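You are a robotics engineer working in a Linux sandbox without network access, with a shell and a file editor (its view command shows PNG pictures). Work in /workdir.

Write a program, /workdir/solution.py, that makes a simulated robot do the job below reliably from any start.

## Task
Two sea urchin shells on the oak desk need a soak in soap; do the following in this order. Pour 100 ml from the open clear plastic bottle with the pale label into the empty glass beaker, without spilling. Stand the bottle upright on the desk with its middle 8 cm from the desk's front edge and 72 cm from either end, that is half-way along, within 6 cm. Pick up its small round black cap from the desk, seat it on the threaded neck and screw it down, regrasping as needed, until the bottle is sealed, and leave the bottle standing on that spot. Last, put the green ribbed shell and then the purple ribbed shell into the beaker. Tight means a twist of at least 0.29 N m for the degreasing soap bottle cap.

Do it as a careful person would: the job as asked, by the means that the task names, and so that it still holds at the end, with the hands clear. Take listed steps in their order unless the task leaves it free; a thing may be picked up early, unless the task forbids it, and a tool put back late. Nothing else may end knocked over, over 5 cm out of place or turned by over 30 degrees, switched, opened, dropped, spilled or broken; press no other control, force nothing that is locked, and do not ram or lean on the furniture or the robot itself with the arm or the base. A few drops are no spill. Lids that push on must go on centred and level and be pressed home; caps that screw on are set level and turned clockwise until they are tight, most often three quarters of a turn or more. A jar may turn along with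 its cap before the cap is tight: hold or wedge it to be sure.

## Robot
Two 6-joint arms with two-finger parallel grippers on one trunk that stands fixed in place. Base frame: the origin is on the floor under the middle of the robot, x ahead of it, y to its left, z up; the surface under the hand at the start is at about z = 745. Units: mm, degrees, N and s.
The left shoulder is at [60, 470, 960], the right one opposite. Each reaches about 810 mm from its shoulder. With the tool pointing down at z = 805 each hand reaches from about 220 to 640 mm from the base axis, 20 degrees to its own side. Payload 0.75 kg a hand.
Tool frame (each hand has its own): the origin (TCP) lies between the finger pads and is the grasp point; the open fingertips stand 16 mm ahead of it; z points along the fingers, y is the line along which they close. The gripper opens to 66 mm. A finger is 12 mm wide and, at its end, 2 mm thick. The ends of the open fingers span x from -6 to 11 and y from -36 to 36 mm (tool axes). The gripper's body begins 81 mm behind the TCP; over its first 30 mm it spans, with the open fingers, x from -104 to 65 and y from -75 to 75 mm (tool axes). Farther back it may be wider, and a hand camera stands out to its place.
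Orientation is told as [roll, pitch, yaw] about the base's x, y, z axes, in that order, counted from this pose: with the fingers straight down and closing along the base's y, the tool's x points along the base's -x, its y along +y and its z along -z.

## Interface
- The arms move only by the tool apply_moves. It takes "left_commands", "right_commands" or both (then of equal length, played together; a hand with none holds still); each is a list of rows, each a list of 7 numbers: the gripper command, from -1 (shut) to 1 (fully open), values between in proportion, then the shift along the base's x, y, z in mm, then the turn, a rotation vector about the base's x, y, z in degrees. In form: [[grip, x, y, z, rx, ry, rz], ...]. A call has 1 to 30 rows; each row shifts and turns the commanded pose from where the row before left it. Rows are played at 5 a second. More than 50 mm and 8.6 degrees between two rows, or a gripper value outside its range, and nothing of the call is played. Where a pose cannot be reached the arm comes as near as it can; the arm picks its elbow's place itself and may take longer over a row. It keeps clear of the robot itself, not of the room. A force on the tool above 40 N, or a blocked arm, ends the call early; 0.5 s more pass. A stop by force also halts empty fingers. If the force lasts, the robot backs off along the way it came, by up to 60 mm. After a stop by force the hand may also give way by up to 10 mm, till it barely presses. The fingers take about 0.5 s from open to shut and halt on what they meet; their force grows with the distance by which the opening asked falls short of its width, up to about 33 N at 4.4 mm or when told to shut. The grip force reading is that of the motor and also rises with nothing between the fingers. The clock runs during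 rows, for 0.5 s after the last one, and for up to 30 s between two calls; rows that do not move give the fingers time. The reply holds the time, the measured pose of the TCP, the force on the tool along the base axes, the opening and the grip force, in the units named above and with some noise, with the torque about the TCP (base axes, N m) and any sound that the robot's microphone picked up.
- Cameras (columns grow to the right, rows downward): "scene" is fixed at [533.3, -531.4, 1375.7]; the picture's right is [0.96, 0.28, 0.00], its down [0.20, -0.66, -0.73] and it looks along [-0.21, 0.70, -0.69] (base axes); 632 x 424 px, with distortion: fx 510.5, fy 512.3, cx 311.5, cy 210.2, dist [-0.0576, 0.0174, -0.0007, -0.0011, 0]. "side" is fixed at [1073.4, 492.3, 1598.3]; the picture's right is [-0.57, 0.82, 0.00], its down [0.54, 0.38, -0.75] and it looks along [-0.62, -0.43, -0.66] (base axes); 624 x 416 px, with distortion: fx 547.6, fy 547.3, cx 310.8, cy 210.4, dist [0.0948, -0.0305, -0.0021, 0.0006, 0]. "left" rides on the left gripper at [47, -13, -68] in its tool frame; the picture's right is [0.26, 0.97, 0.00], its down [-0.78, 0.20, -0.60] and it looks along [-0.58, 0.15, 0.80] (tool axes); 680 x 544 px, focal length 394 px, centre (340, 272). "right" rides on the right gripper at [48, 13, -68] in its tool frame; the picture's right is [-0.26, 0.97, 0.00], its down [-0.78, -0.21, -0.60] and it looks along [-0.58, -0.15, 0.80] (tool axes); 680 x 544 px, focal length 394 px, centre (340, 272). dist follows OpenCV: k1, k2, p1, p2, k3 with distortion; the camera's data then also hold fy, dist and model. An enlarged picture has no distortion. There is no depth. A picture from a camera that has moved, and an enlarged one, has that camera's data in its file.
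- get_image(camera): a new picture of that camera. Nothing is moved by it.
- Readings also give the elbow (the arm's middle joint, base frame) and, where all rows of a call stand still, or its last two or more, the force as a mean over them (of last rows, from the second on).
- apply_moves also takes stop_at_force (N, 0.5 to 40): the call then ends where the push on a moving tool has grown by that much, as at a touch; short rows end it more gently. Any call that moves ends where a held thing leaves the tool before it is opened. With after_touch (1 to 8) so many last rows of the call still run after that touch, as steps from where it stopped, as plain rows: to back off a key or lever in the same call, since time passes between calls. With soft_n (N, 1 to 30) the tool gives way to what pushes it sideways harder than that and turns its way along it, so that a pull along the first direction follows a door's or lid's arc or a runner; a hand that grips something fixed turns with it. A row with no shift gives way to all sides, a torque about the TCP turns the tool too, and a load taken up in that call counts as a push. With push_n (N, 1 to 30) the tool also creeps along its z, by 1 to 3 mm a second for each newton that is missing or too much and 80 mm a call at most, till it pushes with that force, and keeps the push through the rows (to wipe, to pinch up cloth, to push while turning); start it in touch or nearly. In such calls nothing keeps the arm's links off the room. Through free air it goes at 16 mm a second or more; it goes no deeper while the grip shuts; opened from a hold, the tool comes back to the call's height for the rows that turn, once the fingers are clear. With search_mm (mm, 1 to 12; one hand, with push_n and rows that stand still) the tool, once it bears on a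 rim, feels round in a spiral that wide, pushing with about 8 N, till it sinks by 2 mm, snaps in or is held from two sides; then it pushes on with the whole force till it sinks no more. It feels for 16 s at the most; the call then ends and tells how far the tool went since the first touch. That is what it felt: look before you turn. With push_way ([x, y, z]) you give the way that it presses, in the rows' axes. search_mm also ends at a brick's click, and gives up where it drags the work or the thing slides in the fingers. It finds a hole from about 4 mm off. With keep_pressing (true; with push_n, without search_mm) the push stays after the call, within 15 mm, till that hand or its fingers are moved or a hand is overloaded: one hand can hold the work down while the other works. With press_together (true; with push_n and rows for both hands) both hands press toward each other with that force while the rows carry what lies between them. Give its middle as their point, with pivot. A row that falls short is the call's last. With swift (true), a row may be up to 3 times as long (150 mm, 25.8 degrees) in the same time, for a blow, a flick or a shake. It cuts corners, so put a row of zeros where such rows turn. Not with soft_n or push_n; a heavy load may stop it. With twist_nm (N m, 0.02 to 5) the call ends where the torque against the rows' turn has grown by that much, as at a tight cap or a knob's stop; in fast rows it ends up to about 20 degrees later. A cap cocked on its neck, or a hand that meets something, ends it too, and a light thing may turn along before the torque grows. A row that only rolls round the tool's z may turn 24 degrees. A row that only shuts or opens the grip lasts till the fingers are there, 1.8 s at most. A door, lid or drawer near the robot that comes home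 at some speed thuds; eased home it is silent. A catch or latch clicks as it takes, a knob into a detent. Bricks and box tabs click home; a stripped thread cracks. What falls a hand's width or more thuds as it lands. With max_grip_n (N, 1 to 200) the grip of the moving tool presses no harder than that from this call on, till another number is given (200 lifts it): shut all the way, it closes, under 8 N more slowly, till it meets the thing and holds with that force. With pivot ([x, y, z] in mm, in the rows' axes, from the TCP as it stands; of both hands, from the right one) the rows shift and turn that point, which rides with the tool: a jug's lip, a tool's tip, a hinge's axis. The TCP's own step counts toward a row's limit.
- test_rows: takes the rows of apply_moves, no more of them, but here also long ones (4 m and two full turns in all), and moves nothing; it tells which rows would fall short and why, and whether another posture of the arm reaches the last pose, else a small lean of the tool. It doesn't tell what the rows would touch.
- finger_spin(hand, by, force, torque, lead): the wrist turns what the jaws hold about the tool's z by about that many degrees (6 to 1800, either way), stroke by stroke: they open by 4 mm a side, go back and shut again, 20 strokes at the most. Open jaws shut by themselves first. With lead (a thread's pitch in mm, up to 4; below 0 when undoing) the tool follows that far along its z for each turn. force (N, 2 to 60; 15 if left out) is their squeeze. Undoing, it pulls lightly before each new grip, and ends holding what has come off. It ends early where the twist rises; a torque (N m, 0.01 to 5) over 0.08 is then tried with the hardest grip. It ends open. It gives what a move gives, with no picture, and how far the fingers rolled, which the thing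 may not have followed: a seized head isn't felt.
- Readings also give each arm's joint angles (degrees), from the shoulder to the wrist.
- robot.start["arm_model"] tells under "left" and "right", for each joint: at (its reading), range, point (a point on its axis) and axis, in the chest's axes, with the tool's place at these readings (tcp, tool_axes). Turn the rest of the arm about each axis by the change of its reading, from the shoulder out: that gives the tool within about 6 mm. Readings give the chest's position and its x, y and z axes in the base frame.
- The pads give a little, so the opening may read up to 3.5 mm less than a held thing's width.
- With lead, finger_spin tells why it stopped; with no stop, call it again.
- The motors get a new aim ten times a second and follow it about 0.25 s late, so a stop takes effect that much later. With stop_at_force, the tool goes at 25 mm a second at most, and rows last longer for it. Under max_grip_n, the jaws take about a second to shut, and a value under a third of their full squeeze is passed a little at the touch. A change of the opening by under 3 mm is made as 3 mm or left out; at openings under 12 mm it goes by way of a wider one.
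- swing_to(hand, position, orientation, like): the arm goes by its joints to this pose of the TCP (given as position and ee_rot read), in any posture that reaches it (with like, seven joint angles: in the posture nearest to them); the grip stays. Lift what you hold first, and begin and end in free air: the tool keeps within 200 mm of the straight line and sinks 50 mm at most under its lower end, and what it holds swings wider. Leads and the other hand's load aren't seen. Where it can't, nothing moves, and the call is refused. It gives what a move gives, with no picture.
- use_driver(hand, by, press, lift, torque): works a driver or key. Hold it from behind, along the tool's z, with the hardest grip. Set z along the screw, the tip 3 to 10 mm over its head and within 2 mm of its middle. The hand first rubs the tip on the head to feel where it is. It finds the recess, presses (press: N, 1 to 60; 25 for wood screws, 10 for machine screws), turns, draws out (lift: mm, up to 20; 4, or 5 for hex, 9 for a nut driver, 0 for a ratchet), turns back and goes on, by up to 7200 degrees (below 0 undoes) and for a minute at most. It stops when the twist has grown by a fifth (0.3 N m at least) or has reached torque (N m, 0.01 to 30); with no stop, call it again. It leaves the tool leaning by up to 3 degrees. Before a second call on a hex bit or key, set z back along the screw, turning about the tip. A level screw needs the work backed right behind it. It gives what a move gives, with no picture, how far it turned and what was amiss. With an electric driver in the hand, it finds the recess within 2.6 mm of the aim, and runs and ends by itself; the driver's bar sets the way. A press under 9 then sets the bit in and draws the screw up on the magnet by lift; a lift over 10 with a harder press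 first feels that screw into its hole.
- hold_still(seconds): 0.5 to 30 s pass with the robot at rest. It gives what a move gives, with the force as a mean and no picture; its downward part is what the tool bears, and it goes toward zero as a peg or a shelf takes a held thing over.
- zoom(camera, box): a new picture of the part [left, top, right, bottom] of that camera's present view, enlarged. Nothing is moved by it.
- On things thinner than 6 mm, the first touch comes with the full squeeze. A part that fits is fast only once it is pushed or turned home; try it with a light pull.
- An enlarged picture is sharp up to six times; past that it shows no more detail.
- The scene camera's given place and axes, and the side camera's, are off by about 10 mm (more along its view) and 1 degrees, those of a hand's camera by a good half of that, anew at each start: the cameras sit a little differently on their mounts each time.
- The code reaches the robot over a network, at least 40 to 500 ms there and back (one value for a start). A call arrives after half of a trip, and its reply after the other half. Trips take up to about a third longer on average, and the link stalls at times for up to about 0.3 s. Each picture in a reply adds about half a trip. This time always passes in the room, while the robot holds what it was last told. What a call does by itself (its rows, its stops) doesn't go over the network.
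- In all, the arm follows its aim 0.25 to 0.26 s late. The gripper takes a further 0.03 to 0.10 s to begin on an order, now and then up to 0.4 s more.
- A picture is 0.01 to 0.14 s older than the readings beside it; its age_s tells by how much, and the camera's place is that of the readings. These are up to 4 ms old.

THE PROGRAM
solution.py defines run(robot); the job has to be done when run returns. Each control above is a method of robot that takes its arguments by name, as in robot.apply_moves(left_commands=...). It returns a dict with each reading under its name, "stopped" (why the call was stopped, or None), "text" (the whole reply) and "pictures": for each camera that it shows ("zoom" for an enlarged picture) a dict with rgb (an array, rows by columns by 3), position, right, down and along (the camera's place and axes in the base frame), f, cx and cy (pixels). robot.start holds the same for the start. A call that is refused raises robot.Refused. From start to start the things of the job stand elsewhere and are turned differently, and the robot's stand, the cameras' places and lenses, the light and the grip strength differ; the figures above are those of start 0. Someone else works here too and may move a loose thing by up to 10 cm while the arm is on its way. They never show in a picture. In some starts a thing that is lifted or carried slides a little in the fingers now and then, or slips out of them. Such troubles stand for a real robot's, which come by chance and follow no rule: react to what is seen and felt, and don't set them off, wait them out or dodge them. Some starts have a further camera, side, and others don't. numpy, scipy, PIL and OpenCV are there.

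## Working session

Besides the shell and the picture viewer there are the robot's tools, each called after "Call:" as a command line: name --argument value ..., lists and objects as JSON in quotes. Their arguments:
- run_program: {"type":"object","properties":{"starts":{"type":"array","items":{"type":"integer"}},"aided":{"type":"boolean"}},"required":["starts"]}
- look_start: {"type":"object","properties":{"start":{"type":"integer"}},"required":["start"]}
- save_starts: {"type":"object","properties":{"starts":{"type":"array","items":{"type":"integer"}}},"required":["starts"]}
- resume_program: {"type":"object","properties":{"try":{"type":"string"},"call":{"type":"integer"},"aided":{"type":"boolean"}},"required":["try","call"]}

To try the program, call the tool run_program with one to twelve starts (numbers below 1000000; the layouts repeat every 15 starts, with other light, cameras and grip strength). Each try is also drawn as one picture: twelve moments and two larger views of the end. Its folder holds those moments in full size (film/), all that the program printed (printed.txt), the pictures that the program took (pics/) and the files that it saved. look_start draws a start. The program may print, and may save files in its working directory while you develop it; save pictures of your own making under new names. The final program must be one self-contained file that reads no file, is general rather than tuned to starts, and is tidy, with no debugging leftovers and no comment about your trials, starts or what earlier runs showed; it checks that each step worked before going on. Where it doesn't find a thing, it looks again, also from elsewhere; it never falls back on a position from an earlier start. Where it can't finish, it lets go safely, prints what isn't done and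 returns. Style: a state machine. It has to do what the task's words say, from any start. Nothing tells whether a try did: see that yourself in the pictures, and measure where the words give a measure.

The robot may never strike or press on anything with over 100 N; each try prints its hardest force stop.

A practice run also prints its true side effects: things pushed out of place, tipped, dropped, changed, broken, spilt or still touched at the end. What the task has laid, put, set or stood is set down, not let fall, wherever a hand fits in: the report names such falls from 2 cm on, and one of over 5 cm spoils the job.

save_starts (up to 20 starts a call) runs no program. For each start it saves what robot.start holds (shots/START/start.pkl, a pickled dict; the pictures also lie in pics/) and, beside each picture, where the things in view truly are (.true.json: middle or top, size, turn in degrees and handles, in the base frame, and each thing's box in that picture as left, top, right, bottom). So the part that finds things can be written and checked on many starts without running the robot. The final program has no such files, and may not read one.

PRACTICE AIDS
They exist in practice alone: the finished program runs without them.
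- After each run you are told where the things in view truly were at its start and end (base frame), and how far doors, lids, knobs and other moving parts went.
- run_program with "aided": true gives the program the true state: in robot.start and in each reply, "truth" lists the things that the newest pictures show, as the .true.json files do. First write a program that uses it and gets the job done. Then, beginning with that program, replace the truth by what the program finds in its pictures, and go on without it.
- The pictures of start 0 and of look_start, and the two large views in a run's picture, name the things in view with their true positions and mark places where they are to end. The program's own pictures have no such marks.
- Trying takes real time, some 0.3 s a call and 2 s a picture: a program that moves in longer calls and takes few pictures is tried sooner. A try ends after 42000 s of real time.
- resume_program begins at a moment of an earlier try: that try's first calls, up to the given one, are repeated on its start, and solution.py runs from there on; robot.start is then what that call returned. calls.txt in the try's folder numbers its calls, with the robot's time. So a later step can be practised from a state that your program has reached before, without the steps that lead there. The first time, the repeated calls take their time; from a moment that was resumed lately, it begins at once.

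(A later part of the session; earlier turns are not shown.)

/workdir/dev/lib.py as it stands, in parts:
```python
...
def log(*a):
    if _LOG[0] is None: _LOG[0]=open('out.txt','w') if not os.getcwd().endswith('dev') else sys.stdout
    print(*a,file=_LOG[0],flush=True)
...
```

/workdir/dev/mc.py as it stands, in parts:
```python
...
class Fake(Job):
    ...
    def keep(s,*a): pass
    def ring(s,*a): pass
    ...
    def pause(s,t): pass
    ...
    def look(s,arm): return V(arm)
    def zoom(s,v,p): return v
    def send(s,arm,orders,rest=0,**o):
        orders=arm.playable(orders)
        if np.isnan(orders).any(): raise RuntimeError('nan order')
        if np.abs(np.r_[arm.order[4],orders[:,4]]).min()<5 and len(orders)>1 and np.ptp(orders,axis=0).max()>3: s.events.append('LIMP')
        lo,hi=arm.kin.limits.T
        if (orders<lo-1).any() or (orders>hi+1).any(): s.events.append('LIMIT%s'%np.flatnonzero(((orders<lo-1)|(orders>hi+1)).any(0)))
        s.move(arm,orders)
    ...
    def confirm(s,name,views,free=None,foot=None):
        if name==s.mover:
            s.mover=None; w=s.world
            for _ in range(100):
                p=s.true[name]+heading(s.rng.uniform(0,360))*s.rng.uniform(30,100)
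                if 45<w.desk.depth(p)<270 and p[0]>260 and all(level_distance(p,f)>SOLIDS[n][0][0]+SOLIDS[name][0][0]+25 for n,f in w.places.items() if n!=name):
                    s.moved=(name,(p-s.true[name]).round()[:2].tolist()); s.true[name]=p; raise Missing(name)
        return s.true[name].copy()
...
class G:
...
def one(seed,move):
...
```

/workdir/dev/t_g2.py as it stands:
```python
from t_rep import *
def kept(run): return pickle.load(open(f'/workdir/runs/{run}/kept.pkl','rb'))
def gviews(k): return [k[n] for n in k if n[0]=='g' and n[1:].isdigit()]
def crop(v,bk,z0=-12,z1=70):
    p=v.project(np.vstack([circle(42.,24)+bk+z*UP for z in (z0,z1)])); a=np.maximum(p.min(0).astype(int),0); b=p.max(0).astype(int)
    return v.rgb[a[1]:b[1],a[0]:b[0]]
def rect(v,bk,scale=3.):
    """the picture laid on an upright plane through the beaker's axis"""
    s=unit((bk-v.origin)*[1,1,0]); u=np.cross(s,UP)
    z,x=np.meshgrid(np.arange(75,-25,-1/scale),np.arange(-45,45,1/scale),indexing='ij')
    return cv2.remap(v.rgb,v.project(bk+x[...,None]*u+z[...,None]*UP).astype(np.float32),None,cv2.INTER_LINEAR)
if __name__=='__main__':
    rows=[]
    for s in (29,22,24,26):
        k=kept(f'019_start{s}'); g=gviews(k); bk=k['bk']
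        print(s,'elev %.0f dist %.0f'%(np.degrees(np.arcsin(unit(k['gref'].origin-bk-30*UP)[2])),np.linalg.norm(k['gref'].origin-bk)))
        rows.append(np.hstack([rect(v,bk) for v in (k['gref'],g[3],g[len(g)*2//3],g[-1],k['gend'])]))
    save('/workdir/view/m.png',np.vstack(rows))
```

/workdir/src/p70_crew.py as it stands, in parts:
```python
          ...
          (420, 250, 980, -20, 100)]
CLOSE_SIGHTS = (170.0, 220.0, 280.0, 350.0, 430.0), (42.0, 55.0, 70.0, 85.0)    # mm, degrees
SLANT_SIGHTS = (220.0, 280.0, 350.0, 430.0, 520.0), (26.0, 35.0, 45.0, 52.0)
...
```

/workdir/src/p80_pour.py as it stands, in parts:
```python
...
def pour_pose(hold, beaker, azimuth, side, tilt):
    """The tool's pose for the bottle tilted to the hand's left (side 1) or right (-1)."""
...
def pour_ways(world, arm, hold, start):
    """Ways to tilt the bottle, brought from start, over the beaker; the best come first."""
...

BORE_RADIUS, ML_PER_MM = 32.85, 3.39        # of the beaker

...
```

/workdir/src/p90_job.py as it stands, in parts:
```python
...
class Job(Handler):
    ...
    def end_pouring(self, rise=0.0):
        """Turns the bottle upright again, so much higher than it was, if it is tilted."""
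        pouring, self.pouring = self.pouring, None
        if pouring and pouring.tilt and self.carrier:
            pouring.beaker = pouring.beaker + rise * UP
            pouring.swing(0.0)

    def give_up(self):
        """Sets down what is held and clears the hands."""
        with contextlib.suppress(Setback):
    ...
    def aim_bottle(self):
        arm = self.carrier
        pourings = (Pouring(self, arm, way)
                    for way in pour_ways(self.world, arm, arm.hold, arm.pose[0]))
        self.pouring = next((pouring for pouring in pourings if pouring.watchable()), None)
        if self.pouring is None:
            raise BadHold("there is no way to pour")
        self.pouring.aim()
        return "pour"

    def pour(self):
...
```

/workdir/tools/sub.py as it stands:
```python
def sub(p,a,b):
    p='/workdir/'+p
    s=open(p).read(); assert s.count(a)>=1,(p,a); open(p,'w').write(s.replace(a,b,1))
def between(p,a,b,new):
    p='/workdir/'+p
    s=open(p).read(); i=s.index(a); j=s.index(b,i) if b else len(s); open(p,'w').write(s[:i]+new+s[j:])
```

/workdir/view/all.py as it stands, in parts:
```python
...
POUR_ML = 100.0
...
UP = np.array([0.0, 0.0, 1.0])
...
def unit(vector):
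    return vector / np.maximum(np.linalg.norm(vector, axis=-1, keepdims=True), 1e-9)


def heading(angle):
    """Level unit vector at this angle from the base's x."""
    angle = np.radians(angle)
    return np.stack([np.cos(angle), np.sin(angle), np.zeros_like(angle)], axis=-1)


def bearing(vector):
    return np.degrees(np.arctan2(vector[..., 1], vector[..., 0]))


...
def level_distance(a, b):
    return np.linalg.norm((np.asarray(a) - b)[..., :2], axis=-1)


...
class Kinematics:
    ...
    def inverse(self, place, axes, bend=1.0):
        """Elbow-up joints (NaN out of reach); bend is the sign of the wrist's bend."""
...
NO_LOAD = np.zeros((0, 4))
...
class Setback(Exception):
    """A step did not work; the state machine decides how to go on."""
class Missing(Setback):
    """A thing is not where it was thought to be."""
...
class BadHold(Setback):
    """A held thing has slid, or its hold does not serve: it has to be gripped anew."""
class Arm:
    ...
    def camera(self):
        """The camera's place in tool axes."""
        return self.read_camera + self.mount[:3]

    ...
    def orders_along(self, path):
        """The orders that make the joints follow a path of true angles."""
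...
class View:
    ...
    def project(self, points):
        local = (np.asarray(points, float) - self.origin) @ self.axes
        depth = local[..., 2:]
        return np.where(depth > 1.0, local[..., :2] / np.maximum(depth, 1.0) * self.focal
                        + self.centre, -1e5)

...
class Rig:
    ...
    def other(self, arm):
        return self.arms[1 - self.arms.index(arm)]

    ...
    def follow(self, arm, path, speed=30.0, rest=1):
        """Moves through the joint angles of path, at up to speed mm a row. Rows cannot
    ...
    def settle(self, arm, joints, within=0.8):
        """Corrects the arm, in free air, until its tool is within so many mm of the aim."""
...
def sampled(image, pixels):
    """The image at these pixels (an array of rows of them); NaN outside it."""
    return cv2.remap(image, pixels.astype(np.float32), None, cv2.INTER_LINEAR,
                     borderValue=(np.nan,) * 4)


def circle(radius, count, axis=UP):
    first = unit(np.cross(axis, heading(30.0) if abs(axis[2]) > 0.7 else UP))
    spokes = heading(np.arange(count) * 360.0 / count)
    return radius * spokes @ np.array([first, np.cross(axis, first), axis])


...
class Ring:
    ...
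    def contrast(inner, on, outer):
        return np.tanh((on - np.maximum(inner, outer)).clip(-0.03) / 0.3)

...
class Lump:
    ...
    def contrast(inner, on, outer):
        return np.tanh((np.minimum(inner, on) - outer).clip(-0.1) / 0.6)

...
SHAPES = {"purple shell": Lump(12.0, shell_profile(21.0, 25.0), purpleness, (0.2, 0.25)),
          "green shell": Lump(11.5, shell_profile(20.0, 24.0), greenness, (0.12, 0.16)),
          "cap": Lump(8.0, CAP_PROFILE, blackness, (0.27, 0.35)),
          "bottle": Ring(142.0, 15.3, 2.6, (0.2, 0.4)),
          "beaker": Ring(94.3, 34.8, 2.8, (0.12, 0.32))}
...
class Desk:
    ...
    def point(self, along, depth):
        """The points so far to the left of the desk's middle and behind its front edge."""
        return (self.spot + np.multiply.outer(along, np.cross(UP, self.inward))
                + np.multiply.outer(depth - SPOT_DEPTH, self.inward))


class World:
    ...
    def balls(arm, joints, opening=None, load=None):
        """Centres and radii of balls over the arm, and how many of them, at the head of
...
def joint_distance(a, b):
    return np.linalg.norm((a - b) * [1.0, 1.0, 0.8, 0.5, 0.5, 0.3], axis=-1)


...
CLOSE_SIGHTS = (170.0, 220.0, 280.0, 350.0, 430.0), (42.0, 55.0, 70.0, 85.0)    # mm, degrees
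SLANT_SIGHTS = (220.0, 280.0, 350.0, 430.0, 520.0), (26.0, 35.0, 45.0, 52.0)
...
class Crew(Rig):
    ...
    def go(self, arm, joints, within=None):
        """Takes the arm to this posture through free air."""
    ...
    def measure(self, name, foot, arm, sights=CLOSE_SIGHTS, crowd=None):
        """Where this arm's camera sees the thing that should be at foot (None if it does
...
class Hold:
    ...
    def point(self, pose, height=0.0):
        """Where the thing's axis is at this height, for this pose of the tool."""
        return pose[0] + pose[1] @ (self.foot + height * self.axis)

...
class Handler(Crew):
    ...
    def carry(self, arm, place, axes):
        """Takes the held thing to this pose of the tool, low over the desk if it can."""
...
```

```bash
cd /workdir; cat > /tmp/e2.py <<'E'
from sub import *
between('src/p80_pour.py','BORE_RADIUS, ML_PER_MM',None,'''class Gauge:
    """Reads the beaker's content in the pictures of a camera that stands still.

    On the near wall the surface shows as a thin bright line, and the glass bottom as two.
    On the far wall the dark soap ends sharply at the height of the surface."""

    RADIUS, ML_PER_MM = 32.85, 3.39
    STEP = 0.2
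    HEIGHTS = np.arange(-8.0, 66.0, STEP)

    def __init__(self, foot):
        self.foot = foot
        self.bottom_seen = np.zeros_like(self.HEIGHTS)      # the best sign of it at each height

    def walls(self, view):
        """Log colours on the near and on the far wall, along slightly slanted level lines:
        by height, slant and spoke."""
        across = np.linspace(-1.0, 1.0, 33)
        spokes = self.RADIUS * heading(bearing(self.foot - view.origin) + 42.0 * across)
        heights = self.HEIGHTS[:, None, None] + np.outer(np.linspace(-3.0, 3.0, 25), across)
        rungs = self.foot + heights[..., None] * UP
        logs = np.log(cv2.GaussianBlur(view.rgb.astype(np.float32), (0, 0), 1.0) + 8.0)
        return [sampled(logs, view.project(points).reshape(len(rungs), -1, 2)).reshape(rungs.shape)
                for points in (rungs - spokes, rungs + spokes)]

    def above(self, values, height):
        return np.roll(values, -round(height / self.STEP), axis=0)

    @staticmethod
    def share(contrast):
        """About what share of each line's spokes has a clear contrast."""
        return np.nan_to_num(np.tanh(contrast / 0.15)).clip(0.0).mean(axis=-1)

    def read(self, view):
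        """The content in ml; 0 while there is no more than a puddle."""
        near, far = self.walls(view)
        grey, red, heights = near.mean(axis=-1), far[..., 0], self.HEIGHTS
        line = self.share(grey - np.maximum(self.above(grey, -0.8), self.above(grey, 0.8)))
        edge = self.share(self.above(red, 0.8) - self.above(red, -0.8) - 0.03).max(axis=1)
        self.bottom_seen = np.maximum(self.bottom_seen, (line + self.above(line, -1.4)).max(axis=1))
        bottom = heights[(self.bottom_seen * (heights < 11.0)).argmax()]
        surface = line.max(axis=1) + 0.5 * ndimage.maximum_filter1d(edge, 21)
        surface *= (heights > bottom + 6.5) & (heights < 62.0)
        return self.ML_PER_MM * (heights[surface.argmax()] - bottom) * (surface.max() > 0.72)


class Pouring:
    """One pour, watched by the other hand's camera.

    The soap clings in the neck until the bottle is tipped some degrees past the tilt at
    which it stops running. So the bottle is tipped slowly until the first gush comes;
    for the rest it is tipped briefly too far and left at the tilt that gives the amount."""

    FIRST_TILT, LAST_TILT = 76.0, 104.0
    BLIND_TILT = 95.0               # with nothing seen by then, the watcher looks from elsewhere
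    ML_PER_DEGREE = 10.5
    CLING = 7.5                     # degrees from where it stops to where it starts anew
    FIRST_GUSH, CLOSE_ENOUGH = 26.0, 5.0

    def __init__(self, crew, arm, way, before=None):
        """If a pour was broken off, before is that one."""
        self.crew, self.arm, self.way = crew, arm, way
        self.watcher = crew.other(arm)
        self.beaker = crew.world.places["beaker"]
        self.tilt = self.content = 0.0
        self.stops_at = before.stops_at if before else 0.0
        self.blind_sights = before.blind_sights if before else []
        self.width = self.overview = self.gauge = None
        self.reads = []

    def pose(self, tilt):
        return pour_pose(self.arm.hold, self.beaker, self.way.azimuth, self.way.side, tilt)

    def joints(self, tilts):
        return self.arm.kin.inverse(*self.pose(tilts), self.arm.hold.bend)

    def crowd(self):
        """Balls over all that the pouring arm sweeps through."""
        return self.crew.world.balls(self.arm, self.joints(np.arange(0.0, 105.0, 13.0)))

    def vantages(self):
        """The watcher's postures, the best first: near, low, and with oak behind the beaker."""
        world, target = self.crew.world, self.beaker + 30.0 * UP
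        joints, eyes = world.vantages(self.watcher, target, (230, 280, 340, 400, 470),
                                      (15, 20, 26, 33), ("beaker",), self.crowd(), 34.0)
        sights = unit(target - eyes)
        cost = (np.abs(np.degrees(np.arcsin(-sights[:, 2])) - 20.0)
                + 0.06 * np.linalg.norm(target - eyes, axis=1)
                + 25.0 * (sights @ world.desk.inward).clip(0.0)
                + 0.04 * joint_distance(joints, self.watcher.joints)
                + sum(50.0 * (sights @ blind > 0.95) for blind in self.blind_sights))
        return joints[np.argsort(cost)]

    def watchable(self):
        """Whether the watcher can check the beaker's place from above, then watch it fill."""
        rim = self.beaker + SHAPES["beaker"].height * UP
        above, _ = self.crew.world.vantages(self.watcher, rim, *CLOSE_SIGHTS, ("beaker",),
                                            self.crowd())
        return len(above) > 10 and len(self.vantages()) > 10

    def picture(self):
        corners = np.vstack([circle(42.0, 12) + self.beaker + z * UP for z in (-5.0, 90.0)])
        return self.crew.zoom(self.overview, corners)

    def swing(self, tilt):
        count = int(abs(tilt - self.tilt) / 4.0) + 2
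        path = self.joints(np.linspace(self.tilt, tilt, count)[1:])
        self.crew.follow(self.arm, path, speed=20.0, rest=3)
        self.tilt = tilt

    def tip(self, *tilts):
        """Plays one row for each tilt, if the bottle still sits in the fingers as it did."""
        if abs(self.arm.width - self.width) > 1.6:
            raise BadHold("the bottle has slid in the fingers")
        self.crew.send(self.arm, self.arm.orders_along(self.joints(np.array(tilts))))
        self.tilt = tilts[-1]

    def await_calm(self):
        """Reads the beaker's content once nothing more is running into it."""
        for _ in range(12):
            view = self.picture()
            before, self.content = self.content, self.gauge.read(view)
            self.crew.keep("g%d" % self.crew.robot.count, view); self.reads.append(round(self.content))
            if abs(self.content - before) < 2.0:
                return
            self.crew.pause(1.0)

    def check_bottle(self):
        """Has the watcher check that the bottle still sits in the fingers as it was gripped."""
        arm = self.arm
        foot = arm.hold.point(arm.pose)
        seen, view = self.crew.measure("bottle", foot, self.watcher, SLANT_SIGHTS,
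                                       self.crew.world.balls(arm, arm.joints, load=NO_LOAD))
        log("watcher sees bottle", None if seen is None else seen - foot); self.crew.keep("collar", view)
        if seen is None or level_distance(seen, foot) > 10.0:
            raise BadHold("the bottle has slid in the fingers")
        self.width = arm.width

    def aim(self):
        """Brings the bottle's mouth over the beaker, checks that the beaker is still there,
        and takes the watcher to where it has a good sight of the beaker's lower half."""
        crew = self.crew
        crew.carry(self.arm, *self.pose(0.0))
        crew.ring("carried", self.arm)
        self.check_bottle()
        seen, _ = crew.measure("beaker", self.beaker, self.watcher, crowd=self.crowd())
        log("watcher sees", None if seen is None else seen - self.beaker)
        if seen is None or level_distance(seen, self.beaker) > 10.0:
            raise Missing("beaker")
        self.swing(self.FIRST_TILT)
        crew.settle(self.arm, self.joints(self.tilt), 1.0)
        crew.ring("tilted", self.arm)
        rim = circle(60.0, 8) + seen + SHAPES["beaker"].height * UP
        crew.confirm("beaker", [crew.zoom(crew.look(self.watcher), rim)], foot=seen)
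        crew.go(self.watcher, self.vantages()[0], within=3.0)
        self.overview, self.gauge = crew.look(self.watcher), Gauge(seen)

    def fill(self):
        """Pours until the beaker holds the amount; what it holds is then in content."""
        self.await_calm()
        limit = min(self.BLIND_TILT + 3.0 * len(self.blind_sights), self.LAST_TILT)
        while self.content < self.FIRST_GUSH and self.tilt < limit:
            self.tip(*[self.tilt + 1.0] * 3)
            self.await_calm()
            self.stops_at = max(self.stops_at, self.tilt)
        log("first gush", self.tilt, self.reads); self.reads = []
        if self.content < self.FIRST_GUSH:
            self.blind_sights.append(unit(self.beaker + 30.0 * UP - self.overview.origin))
            raise Setback("no soap is seen in the beaker")
        if self.tilt < self.stops_at - 2.0:
            self.swing(self.stops_at - 2.0)
        if self.content < POUR_ML - 35.0:
            rest = self.stops_at + (POUR_ML - 12.0 - self.content) / self.ML_PER_DEGREE
            self.gush(max(self.stops_at + self.CLING, rest), 3, rest)
        cling = self.CLING
        while self.content < POUR_ML - self.CLOSE_ENOUGH:
            if self.stops_at > self.LAST_TILT or cling > 2.0 * self.CLING:
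                raise Setback("no more soap comes")
            cling += 0.7 * (self.gush(self.stops_at + cling, 1, self.stops_at - 2.0) < 2.5)

    def gush(self, peak, rows, rest):
        """Tips the bottle to peak for so many rows, then back to rest; gives the gain in ml."""
        before = self.content
        self.tip((self.tilt + peak) / 2.0, *[peak] * rows, (peak + rest) / 2.0, rest, rest)
        self.await_calm()
        log("tip", "%.1f %.1f %.1f" % (self.stops_at, peak - self.stops_at, rest), rows, self.reads); self.reads = []
        if self.content < before - 10.0:
            raise Missing("beaker", "no longer shows what was in it")
        self.stops_at += (self.content - before) / self.ML_PER_DEGREE
        return self.content - before
''')
sub('src/p90_job.py','''        pouring, self.pouring = self.pouring, None
        if pouring and pouring.tilt and self.carrier:
            pouring.beaker = pouring.beaker + rise * UP
            pouring.swing(0.0)
''','''        pouring = self.pouring
        if pouring and pouring.tilt:
            if self.carrier:
                pouring.beaker = pouring.beaker + rise * UP
                pouring.swing(0.0)
            pouring.tilt = 0.0
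''')
sub('src/p90_job.py','''        pourings = (Pouring(self, arm, way)
                    for way in pour_ways(self.world, arm, arm.hold, arm.pose[0]))
        self.pouring = next((pouring for pouring in pourings if pouring.watchable()), None)
        if self.pouring is None:
            raise BadHold("there is no way to pour")
        self.pouring.aim()
        return "pour"
''','''        for way in pour_ways(self.world, arm, arm.hold, arm.pose[0]):
            self.pouring = Pouring(self, arm, way, self.pouring)
            if self.pouring.watchable():
                self.pouring.aim()
                return "pour"
        raise BadHold("there is no way to pour")
''')
E
PYTHONPATH=tools python /tmp/e2.py; cd dev; cat > t_g7.py <<'E'
from t_g2 import *
import lib
for s in sys.argv[1:]:
    k=kept(s); g=[k['gref']]*('gref' in k) if 'gref' in k else []
    g+=gviews(k)+[k['gend']]; G=Gauge(k['bk'])
    print(s,' '.join('%.0f'%G.read(v) for v in g))
E
python t_g7.py 019_start{20,21,22,23,24,25,26,27,29,30,32}; cat mc.py
```

```text
019_start20 0 0 0 0 0 0 0 66 83 81 81 81 81 81 81 91 89 88 101 99 99 100
019_start21 0 0 0 0 0 0 0 0 0 0 44 55 55 82 93 90 90 90 90 98 96 96 108 106 106 106
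019_start22 0 0 0 0 0 0 0 0 0 0 45 53 54 83 94 90 90 90 89 100 99 99 100
019_start23 0 0 0 0 0 0 0 0 0 0 49 68 70 70 70 70 70 80 78 78 92 91 91 104 101 102 102
019_start24 0 0 0 0 0 0 0 0 0 0 28 55 68 66 66 77 79 92 93 92
019_start25 0 0 35 39 39 75 89 89 89 100 98 98 98
019_start26 0 0 0 0 0 0 0 0 0 0 0 0 0 32 62 75 74 74 75 75 85 86 101 101 99
019_start27 0 0 35 45 45 71 80 78 79 79 86 84 84 94 93 93 103 101 101 101
019_start29 0 0 0 0 0 0 0 0 0 0 38 57 73 77 77 77 77 77 77 85 110 125 134 145 149 164 170 169
019_start30 0 0 50 57 57 87 95 91 91 91 102 99 99 100
019_start32 0 0 0 0 0 0 0 0 0 0 0 0 0 0 37 50 52 52 81 90 89 89 89 89 89 100 101 98 98 111 108 109 109
"""planner Monte Carlo with a kinematic fake robot"""
from lib import *
import lib,time,traceback,io
class FakeRobot:
    class Refused(Exception): pass
    def __init__(s,start): s.start=start; s.count=0
class V:
    def __init__(s,arm):
        p,a=arm.pose; s.origin=p+a@arm.camera; s.axes=a; s.arm=arm; s.rgb=None
class Fake(Job):
    def __init__(s,seed,move=0.5,quiet=True):
        s.lay=seed%15; r=s.rng=np.random.default_rng(seed)
        super().__init__(FakeRobot(pickle.load(open(f'/workdir/shots/{s.lay}/start.pkl','rb'))))
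        for a in s.arms:
            a.zero=r.normal(0,1,6)*ERROR_SPREAD[:6]*.9; a.mount=r.normal(0,1,6)*ERROR_SPREAD[6:]*.8
            a.motor=a.home-a.zero; a.order=a.motor.copy()
        sh=np.r_[r.normal(0,5,2),0.]; w=s.world; w.top=745+r.normal(0,2)
        s.true={n:np.r_[true_xy(s.lay,n),w.top]+sh for n in NAMES[1:]}
        w.places={n:p.copy() for n,p in s.true.items()}
        w.desk=Desk(np.r_[true_xy(s.lay,'goal'),w.top]+sh+np.r_[r.normal(0,4,2),0],heading(LAY[s.lay][0]+90.))
        s.mover=r.choice(NAMES[1:]) if r.random()<move else None; s.moved=None
        s.slide=r.choice(['bottle','cap']) if r.random()<.3*move else None
        s.reply={'t':0,'stopped':None,'left_gripper_force':0,'right_gripper_force':0}; s.events=[]; s.state=None; s.worst=(99,None); s.twist=0; s.swings=0
    def checkpoint(s,state): s.state=state; s.events.append(state)
    def keep(s,*a): pass
    def ring(s,*a): pass
    def tr(s,*a): return ''
    def pause(s,t): pass
    def call(s,*a,**k): pass
    def look(s,arm): return V(arm)
    def zoom(s,v,p): return v
    def send(s,arm,orders,rest=0,**o):
        orders=arm.playable(orders)
        if np.isnan(orders).any(): raise RuntimeError('nan order')
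        if np.abs(np.r_[arm.order[4],orders[:,4]]).min()<5 and len(orders)>1 and np.ptp(orders,axis=0).max()>3: s.events.append('LIMP')
        lo,hi=arm.kin.limits.T
        if (orders<lo-1).any() or (orders>hi+1).any(): s.events.append('LIMIT%s'%np.flatnonzero(((orders<lo-1)|(orders>hi+1)).any(0)))
        s.move(arm,orders)
    def move(s,arm,orders):
        q=orders+arm.zero; w=s.world
        ign=[n for n in w.places if n=='bottle' and (s.holder is not None or 'bottle' in s.state) or n in s.state.replace('shell','green shell purple shell') or n=='beaker' and s.state in('drop_shell','check_shell')]
        c,r,tips=w.balls(arm,q); g=w.gaps(c,r,ign,w.crowd(arm) if s.state not in('seat_cap','screw_cap','free_bottle') or not arm.hold else None).min()
        if g<s.worst[0]: s.worst=(round(float(g),1),s.state)
        arm.order=orders[-1]; arm.motor=orders[-1].copy(); s.reply['t']+=.2*len(orders)+.6
        if s.state=='screw_cap' and arm.width<40: s.twist+=len(orders); a=arm.pose[1][:,2]; arm.moment=a*a[2]*(.6 if s.twist>56 else 0)
        if arm.hold and s.state in('stand_bottle','pass_shell','aim_bottle','seat_cap','pour'):
            under=w.top-(arm.hold.point(arm.pose)[2])
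            if under>0: arm.motor=arm.solve(arm.pose[0]+under*UP,arm.pose[1])-arm.zero
    def swing(s,arm,order): s.swings+=1; s.move(arm,np.linspace(arm.order,order,5))
    def set_grip(s,arm,opening,force=0): arm.width=opening
    def squeeze(s,arm,name,force=None): arm.width={'bottle':54,'cap':32.5}.get(name,40.)
    def let_go(s,arm):
        if arm.hold: s.true[arm.hold.name]=np.r_[arm.hold.point(arm.pose)[:2],s.world.top]
        super().let_go(arm)
    def spot(s,name,views,z,area=None,free=None):
        if name not in s.world.places:
            if s.slide=='bottle': s.slide=None; s.events.append('slide'); return None if len(views)>9 else s.carrier.hold.point(s.carrier.pose)+[15,0,0]
            return s.carrier.hold.point(s.carrier.pose)
        return s.true[name].copy()
    def confirm(s,name,views,free=None,foot=None):
        if name==s.mover:
            s.mover=None; w=s.world
            for _ in range(100):
                p=s.true[name]+heading(s.rng.uniform(0,360))*s.rng.uniform(30,100)
                if 45<w.desk.depth(p)<270 and p[0]>260 and all(level_distance(p,f)>SOLIDS[n][0][0]+SOLIDS[name][0][0]+25 for n,f in w.places.items() if n!=name):
                    s.moved=(name,(p-s.true[name]).round()[:2].tolist()); s.true[name]=p; raise Missing(name)
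        return s.true[name].copy()
    def shift_in_hand(s,arm,view):
        if s.slide==arm.hold.name and s.rng.random()<.6: s.slide=None; s.events.append('slide'); return np.array([6.,0,0])
        return np.zeros(3)
class G:
    backdrop=100
    def __init__(s,*a): pass
    def read(s,v): return 100.
    RADIUS=32.85
def fill(s): s.swing(98.); s.content=100
lib.Gauge=G; Pouring.fill=fill; Pouring.picture=lambda s:None; lib.log=lambda *a:None
lib.refine=lambda sh,v,c,*a,**k:(c,1.,1.); lib.shows_afloat=lambda *a:True
Arm.lead=lambda s,m,w:np.zeros(6); Fake.kept={'gend':None}
def one(seed,move):
    f=Fake(seed,move); t=time.time(); out=io.StringIO()
    try:
        with contextlib.redirect_stdout(out): f.run('take_bottle')
    except Exception: out.write(traceback.format_exc()[-700:])
    lines=[l for l in out.getvalue().splitlines() if not l.startswith('Poured') and 'no longer' not in l and 'has slid' not in l and 'is done' not in l and 'Not done' not in l and 'been moved' not in l]
    lines=[f'{n}x {l}' for l,n in collections.Counter(lines).items()]
    odd=[e for e in set(f.events) if e[0]=='L' or e in('slide','pass_shell')]
    return f,'%d L%d %s t%.0f cpu%.0f sw%d worst %s %s %s %s'%(seed,seed%15,'ok' if not f.to_do else 'FAIL',f.reply['t'],time.time()-t,f.swings,f.worst,f.moved or '',odd or '',' | '.join(lines))
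if __name__=='__main__':
    from multiprocessing import Pool
    a,b,move=int(sys.argv[1]),int(sys.argv[2]),float(sys.argv[3]); every=len(sys.argv)>4
    def job(s): return one(s,move)[1]
    with Pool(2) as p:
        res=p.map(job,range(a,b),1)
    for r in res:
        if every or 'FAIL' in r or 'x ' in r or "'L" in r or 'worst (-' in r: print(r[:420])
    print(sum('FAIL' in r for r in res),'fail of',len(res))
```

```bash
cd /workdir; cat > /tmp/e3.py <<'E'
from sub import *
between('src/p80_pour.py','        self.bottom_seen = np.maximum(self.bottom_seen, (line','class Pouring:','''        bottom_seen = np.maximum(self.bottom_seen, (line + self.above(line, -1.4)).max(axis=1))
        bottom = heights[(bottom_seen * (heights < 11.0)).argmax()]
        surface = line.max(axis=1) + 0.5 * ndimage.maximum_filter1d(edge, 21)
        surface *= (heights > bottom + 6.5) & (heights < 62.0)
        content = self.ML_PER_MM * (heights[surface.argmax()] - bottom) * (surface.max() > 0.72)
        if content > 45.0:          # a puddle's rim may pass for the bottom
            self.bottom_seen = bottom_seen
        return content


''')
E
PYTHONPATH=tools python /tmp/e3.py; cd dev; python t_g7.py 019_start{20,21,22,23,24,25,26,27,29,30,32}; cat t_mc1.py; OMP_NUM_THREADS=1 python t_mc1.py 1 361 410 444 2>&1 | cut -c1-900
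```

```text
019_start20 0 0 0 0 0 36 36 66 83 81 81 81 81 81 81 91 89 88 101 99 99 100
019_start21 0 0 0 0 0 0 0 0 0 0 44 55 55 82 93 90 90 90 90 98 96 96 108 106 106 106
019_start22 0 0 0 0 0 0 0 0 0 0 45 53 54 83 94 90 90 90 89 100 99 99 100
019_start23 0 0 0 0 0 0 0 0 0 0 49 68 70 70 70 70 70 80 78 78 92 91 91 104 101 102 102
019_start24 0 0 0 0 0 0 0 0 0 0 27 55 68 66 66 77 79 92 93 92
019_start25 0 0 35 39 39 75 89 89 89 100 98 98 98
019_start26 0 0 0 0 0 0 0 0 0 0 0 0 0 32 62 75 74 74 75 75 85 86 101 101 99
019_start27 0 0 35 45 45 71 80 78 79 79 86 84 84 94 93 93 103 101 101 101
019_start29 0 0 0 0 0 0 0 0 0 0 38 57 73 77 77 77 77 77 77 85 110 125 134 145 149 164 170 169
019_start30 0 0 50 57 57 87 95 91 91 91 102 99 99 100
019_start32 0 0 0 0 0 0 0 0 0 0 0 0 0 0 37 50 52 52 81 90 89 89 89 89 89 100 101 98 98 111 108 109 109
from mc import *
import mc
old=World.route
def route(s,arm,goal,ignore=()):
    r=old(s,arm,goal)
    if r is None:
        c,rad,t=s.balls(arm,goal); g=s.gaps(c,rad,ignore,s.crowd(arm))
        print(' NOROUTE',arm.name,arm.joints.round(0),goal.round(0),s.room(arm,np.array([arm.joints,goal]),crowd=s.crowd(arm)),arm.kin.forward(goal)[0].round(0),'ball',g.argmin(),c[g.argmin()].round(0),file=sys.stderr)
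    return r
World.route=route
for s in map(int,sys.argv[2:]): print(one(s,float(sys.argv[1]))[1][:300])
361 L1 FAIL t252 cpu16 sw17 worst (-17.7, 'aim_bottle') ('beaker', [13.0, 73.0])  4x Setback in aim_bottle: there is no way to pour
410 L5 FAIL t254 cpu31 sw20 worst (-17.7, 'aim_bottle') ('beaker', [34.0, 94.0])  4x Setback in aim_bottle: there is no way to pour
444 L9 FAIL t237 cpu22 sw16 worst (-13.6, 'aim_bottle') ('beaker', [-5.0, 65.0])  4x Setback in aim_bottle: there is no way to pour
```

```bash
cd /workdir/dev; cat > t_mc2.py <<'E'
from mc import *
def watchable(s):
    rim=s.beaker+94*UP; w=s.crew.world
    n=[len(w.vantages(s.watcher,rim,d,e,("beaker",),s.crowd())[0]) for d,e in (CLOSE_SIGHTS,SLANT_SIGHTS,((520,600),(35,45,55)))]
    m=[len(w.vantages(s.watcher,s.beaker+30*UP,d,(15,20,26,33),("beaker",),s.crowd(),34.)[0]) for d in ((230, 280, 340, 400, 470),(550,640))]
    print(s.arm.name,s.beaker.round(),'%.0f %d %.0f'%(s.way.azimuth,s.way.side,s.way.cost),n,m,file=sys.stderr)
    if n[0]<=10 or m[0]<=10:
        cnt[0]+=1
        if cnt[0]>5: raise SystemExit
    return n[0]>10 and m[0]>10
Pouring.watchable=watchable
for s in map(int,sys.argv[2:]):
    cnt=[0]
    try: print(one(s,float(sys.argv[1]))[1][:300])
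    except SystemExit: pass
E
OMP_NUM_THREADS=1 python t_mc2.py 1 361 410 444 2>&1 | cut -c1-300
```

```text
left [512. 348. 740.] -15 -1 13 [16, 189, 82] [292, 266]
left [526. 421. 740.] -6 -1 7 [1, 80, 42] [135, 215]
left [526. 421. 740.] -11 -1 7 [1, 80, 42] [135, 215]
left [526. 421. 740.] -1 -1 7 [1, 80, 42] [131, 209]
left [526. 421. 740.] -16 -1 7 [1, 80, 42] [135, 215]
left [526. 421. 740.] 4 -1 7 [1, 62, 38] [131, 209]
left [526. 421. 740.] -21 -1 7 [1, 80, 42] [135, 215]
left [514. 291. 746.] -22 -1 13 [44, 323, 106] [464, 290]
left [547. 385. 746.] -10 -1 7 [4, 111, 62] [191, 244]
left [547. 385. 746.] -15 -1 7 [4, 115, 62] [191, 244]
left [547. 385. 746.] -5 -1 7 [4, 111, 62] [189, 244]
left [547. 385. 746.] -20 -1 8 [4, 115, 62] [194, 244]
left [547. 385. 746.] 0 -1 8 [4, 100, 62] [180, 237]
left [547. 385. 746.] -25 -1 8 [4, 115, 62] [194, 244]
left [591. 254. 745.] -22 -1 11 [35, 304, 112] [496, 302]
left [586. 319. 745.] -21 -1 7 [10, 175, 81] [328, 264]
left [586. 319. 745.] -26 -1 7 [10, 175, 81] [328, 264]
left [586. 319. 745.] -16 -1 7 [10, 175, 81] [315, 264]
left [586. 319. 745.] -31 -1 7 [10, 175, 81] [328, 264]
left [586. 319. 745.] -11 -1 7 [10, 154, 76] [312, 264]
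left [586. 319. 745.] -36 -1 7 [10, 175, 81] [328, 264]
```

```bash
cd /workdir; sed -i 's/^CLOSE_SIGHTS = (170.0, 220.0, 280.0, 350.0, 430.0), (42.0, 55.0, 70.0, 85.0)    # mm, degrees/# From how far (mm) and how steeply (degrees) things are looked at.\nCLOSE_SIGHTS = (170.0, 220.0, 280.0, 350.0, 430.0, 520.0), (42.0, 55.0, 70.0, 85.0)/' src/p70_crew.py; grep -n "CLOSE_SIGHTS =" src/p70_crew.py; cd dev; OMP_NUM_THREADS=1 python t_mc1.py 1 361 410 444 2>&1 | cut -c1-300; OMP_NUM_THREADS=1 timeout 500 python mc.py 500 560 0.7
```

```text
13:CLOSE_SIGHTS = (170.0, 220.0, 280.0, 350.0, 430.0, 520.0), (42.0, 55.0, 70.0, 85.0)
361 L1 FAIL t252 cpu18 sw17 worst (-17.7, 'aim_bottle') ('beaker', [13.0, 73.0])  4x Setback in aim_bottle: there is no way to pour
410 L5 ok t312 cpu14 sw11 worst (-2.7, 'aim_bottle') ('beaker', [34.0, 94.0]) ['slide'] 
444 L9 ok t291 cpu10 sw6 worst (2.3, 'aim_bottle') ('beaker', [-5.0, 65.0]) ['slide'] 
541 L1 FAIL t250 cpu15 sw15 worst (2.3, 'aim_bottle') ('beaker', [41.0, 31.0])  4x Setback in aim_bottle: there is no way to pour
1 fail of 60
```

```bash
cd /workdir/dev; sed -i 's/CLOSE_SIGHTS,SLANT_SIGHTS,((520,600),(35,45,55))/CLOSE_SIGHTS,SLANT_SIGHTS,((520,600),(35,42,55))/' t_mc2.py; OMP_NUM_THREADS=1 python t_mc2.py 1 361 2>&1 | cut -c1-300;  OMP_NUM_THREADS=1 python t_mc2.py 0.7 541 2>&1 | cut -c1-300
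```

```text
left [512. 348. 740.] -15 -1 13 [32, 189, 88] [292, 266]
left [526. 421. 740.] -6 -1 7 [7, 80, 48] [135, 215]
left [526. 421. 740.] -11 -1 7 [7, 80, 48] [135, 215]
left [526. 421. 740.] -1 -1 7 [7, 80, 48] [131, 209]
left [526. 421. 740.] -16 -1 7 [7, 80, 48] [135, 215]
left [526. 421. 740.] 4 -1 7 [7, 62, 44] [131, 209]
left [526. 421. 740.] -21 -1 7 [7, 80, 48] [135, 215]
left [522. 347. 746.] -15 -1 13 [24, 193, 85] [343, 273]
left [562. 379. 746.] -5 -1 6 [6, 100, 57] [231, 266]
left [562. 379. 746.] -10 -1 6 [6, 100, 57] [231, 266]
left [562. 379. 746.] -0 -1 6 [6, 89, 57] [222, 255]
left [562. 379. 746.] -15 -1 6 [6, 103, 58] [237, 266]
left [562. 379. 746.] 5 -1 6 [6, 73, 43] [213, 255]
left [562. 379. 746.] -20 -1 7 [6, 103, 58] [239, 266]
```

```bash
cd /workdir; cat > /tmp/e4.py <<'E'
from sub import *
sub('src/p70_crew.py','430.0, 520.0), (42.0, 55.0, 70.0, 85.0)\n','430.0), (42.0, 55.0, 70.0, 85.0)\nRIM_SIGHTS = (220.0, 280.0, 350.0, 430.0, 520.0, 600.0), (35.0, 45.0, 55.0, 70.0, 85.0)\n')
sub('src/p80_pour.py','''rim, *CLOSE_SIGHTS, ("beaker",),
                                            self.crowd())''','''rim, *RIM_SIGHTS, ("beaker",),
                                            self.crowd())''')
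sub('src/p80_pour.py','self.watcher, crowd=self.crowd())','self.watcher, RIM_SIGHTS, self.crowd())')
E
PYTHONPATH=tools python /tmp/e4.py; cd dev; OMP_NUM_THREADS=1 python t_mc1.py 1 361  2>&1 | cut -c1-300; OMP_NUM_THREADS=1 python t_mc1.py 0.7 541 2>&1 | cut -c1-300; cd ..; printf "import sys; sys.path.insert(0,'/workdir/dev')\nimport lib\ndef run(robot): lib.dev_run(robot,cached=False)\n" > solution.py; df -h /workdir | tail -1; du -sh runs
```

```text
361 L1 ok t289 cpu8 sw12 worst (-2.7, 'aim_bottle') ('beaker', [13.0, 73.0])  
541 L1 ok t278 cpu8 sw6 worst (10.5, 'pour') ('beaker', [41.0, 31.0])  
/dev/vda        252G  4.8G   77G   6% /
3.2G	runs
```

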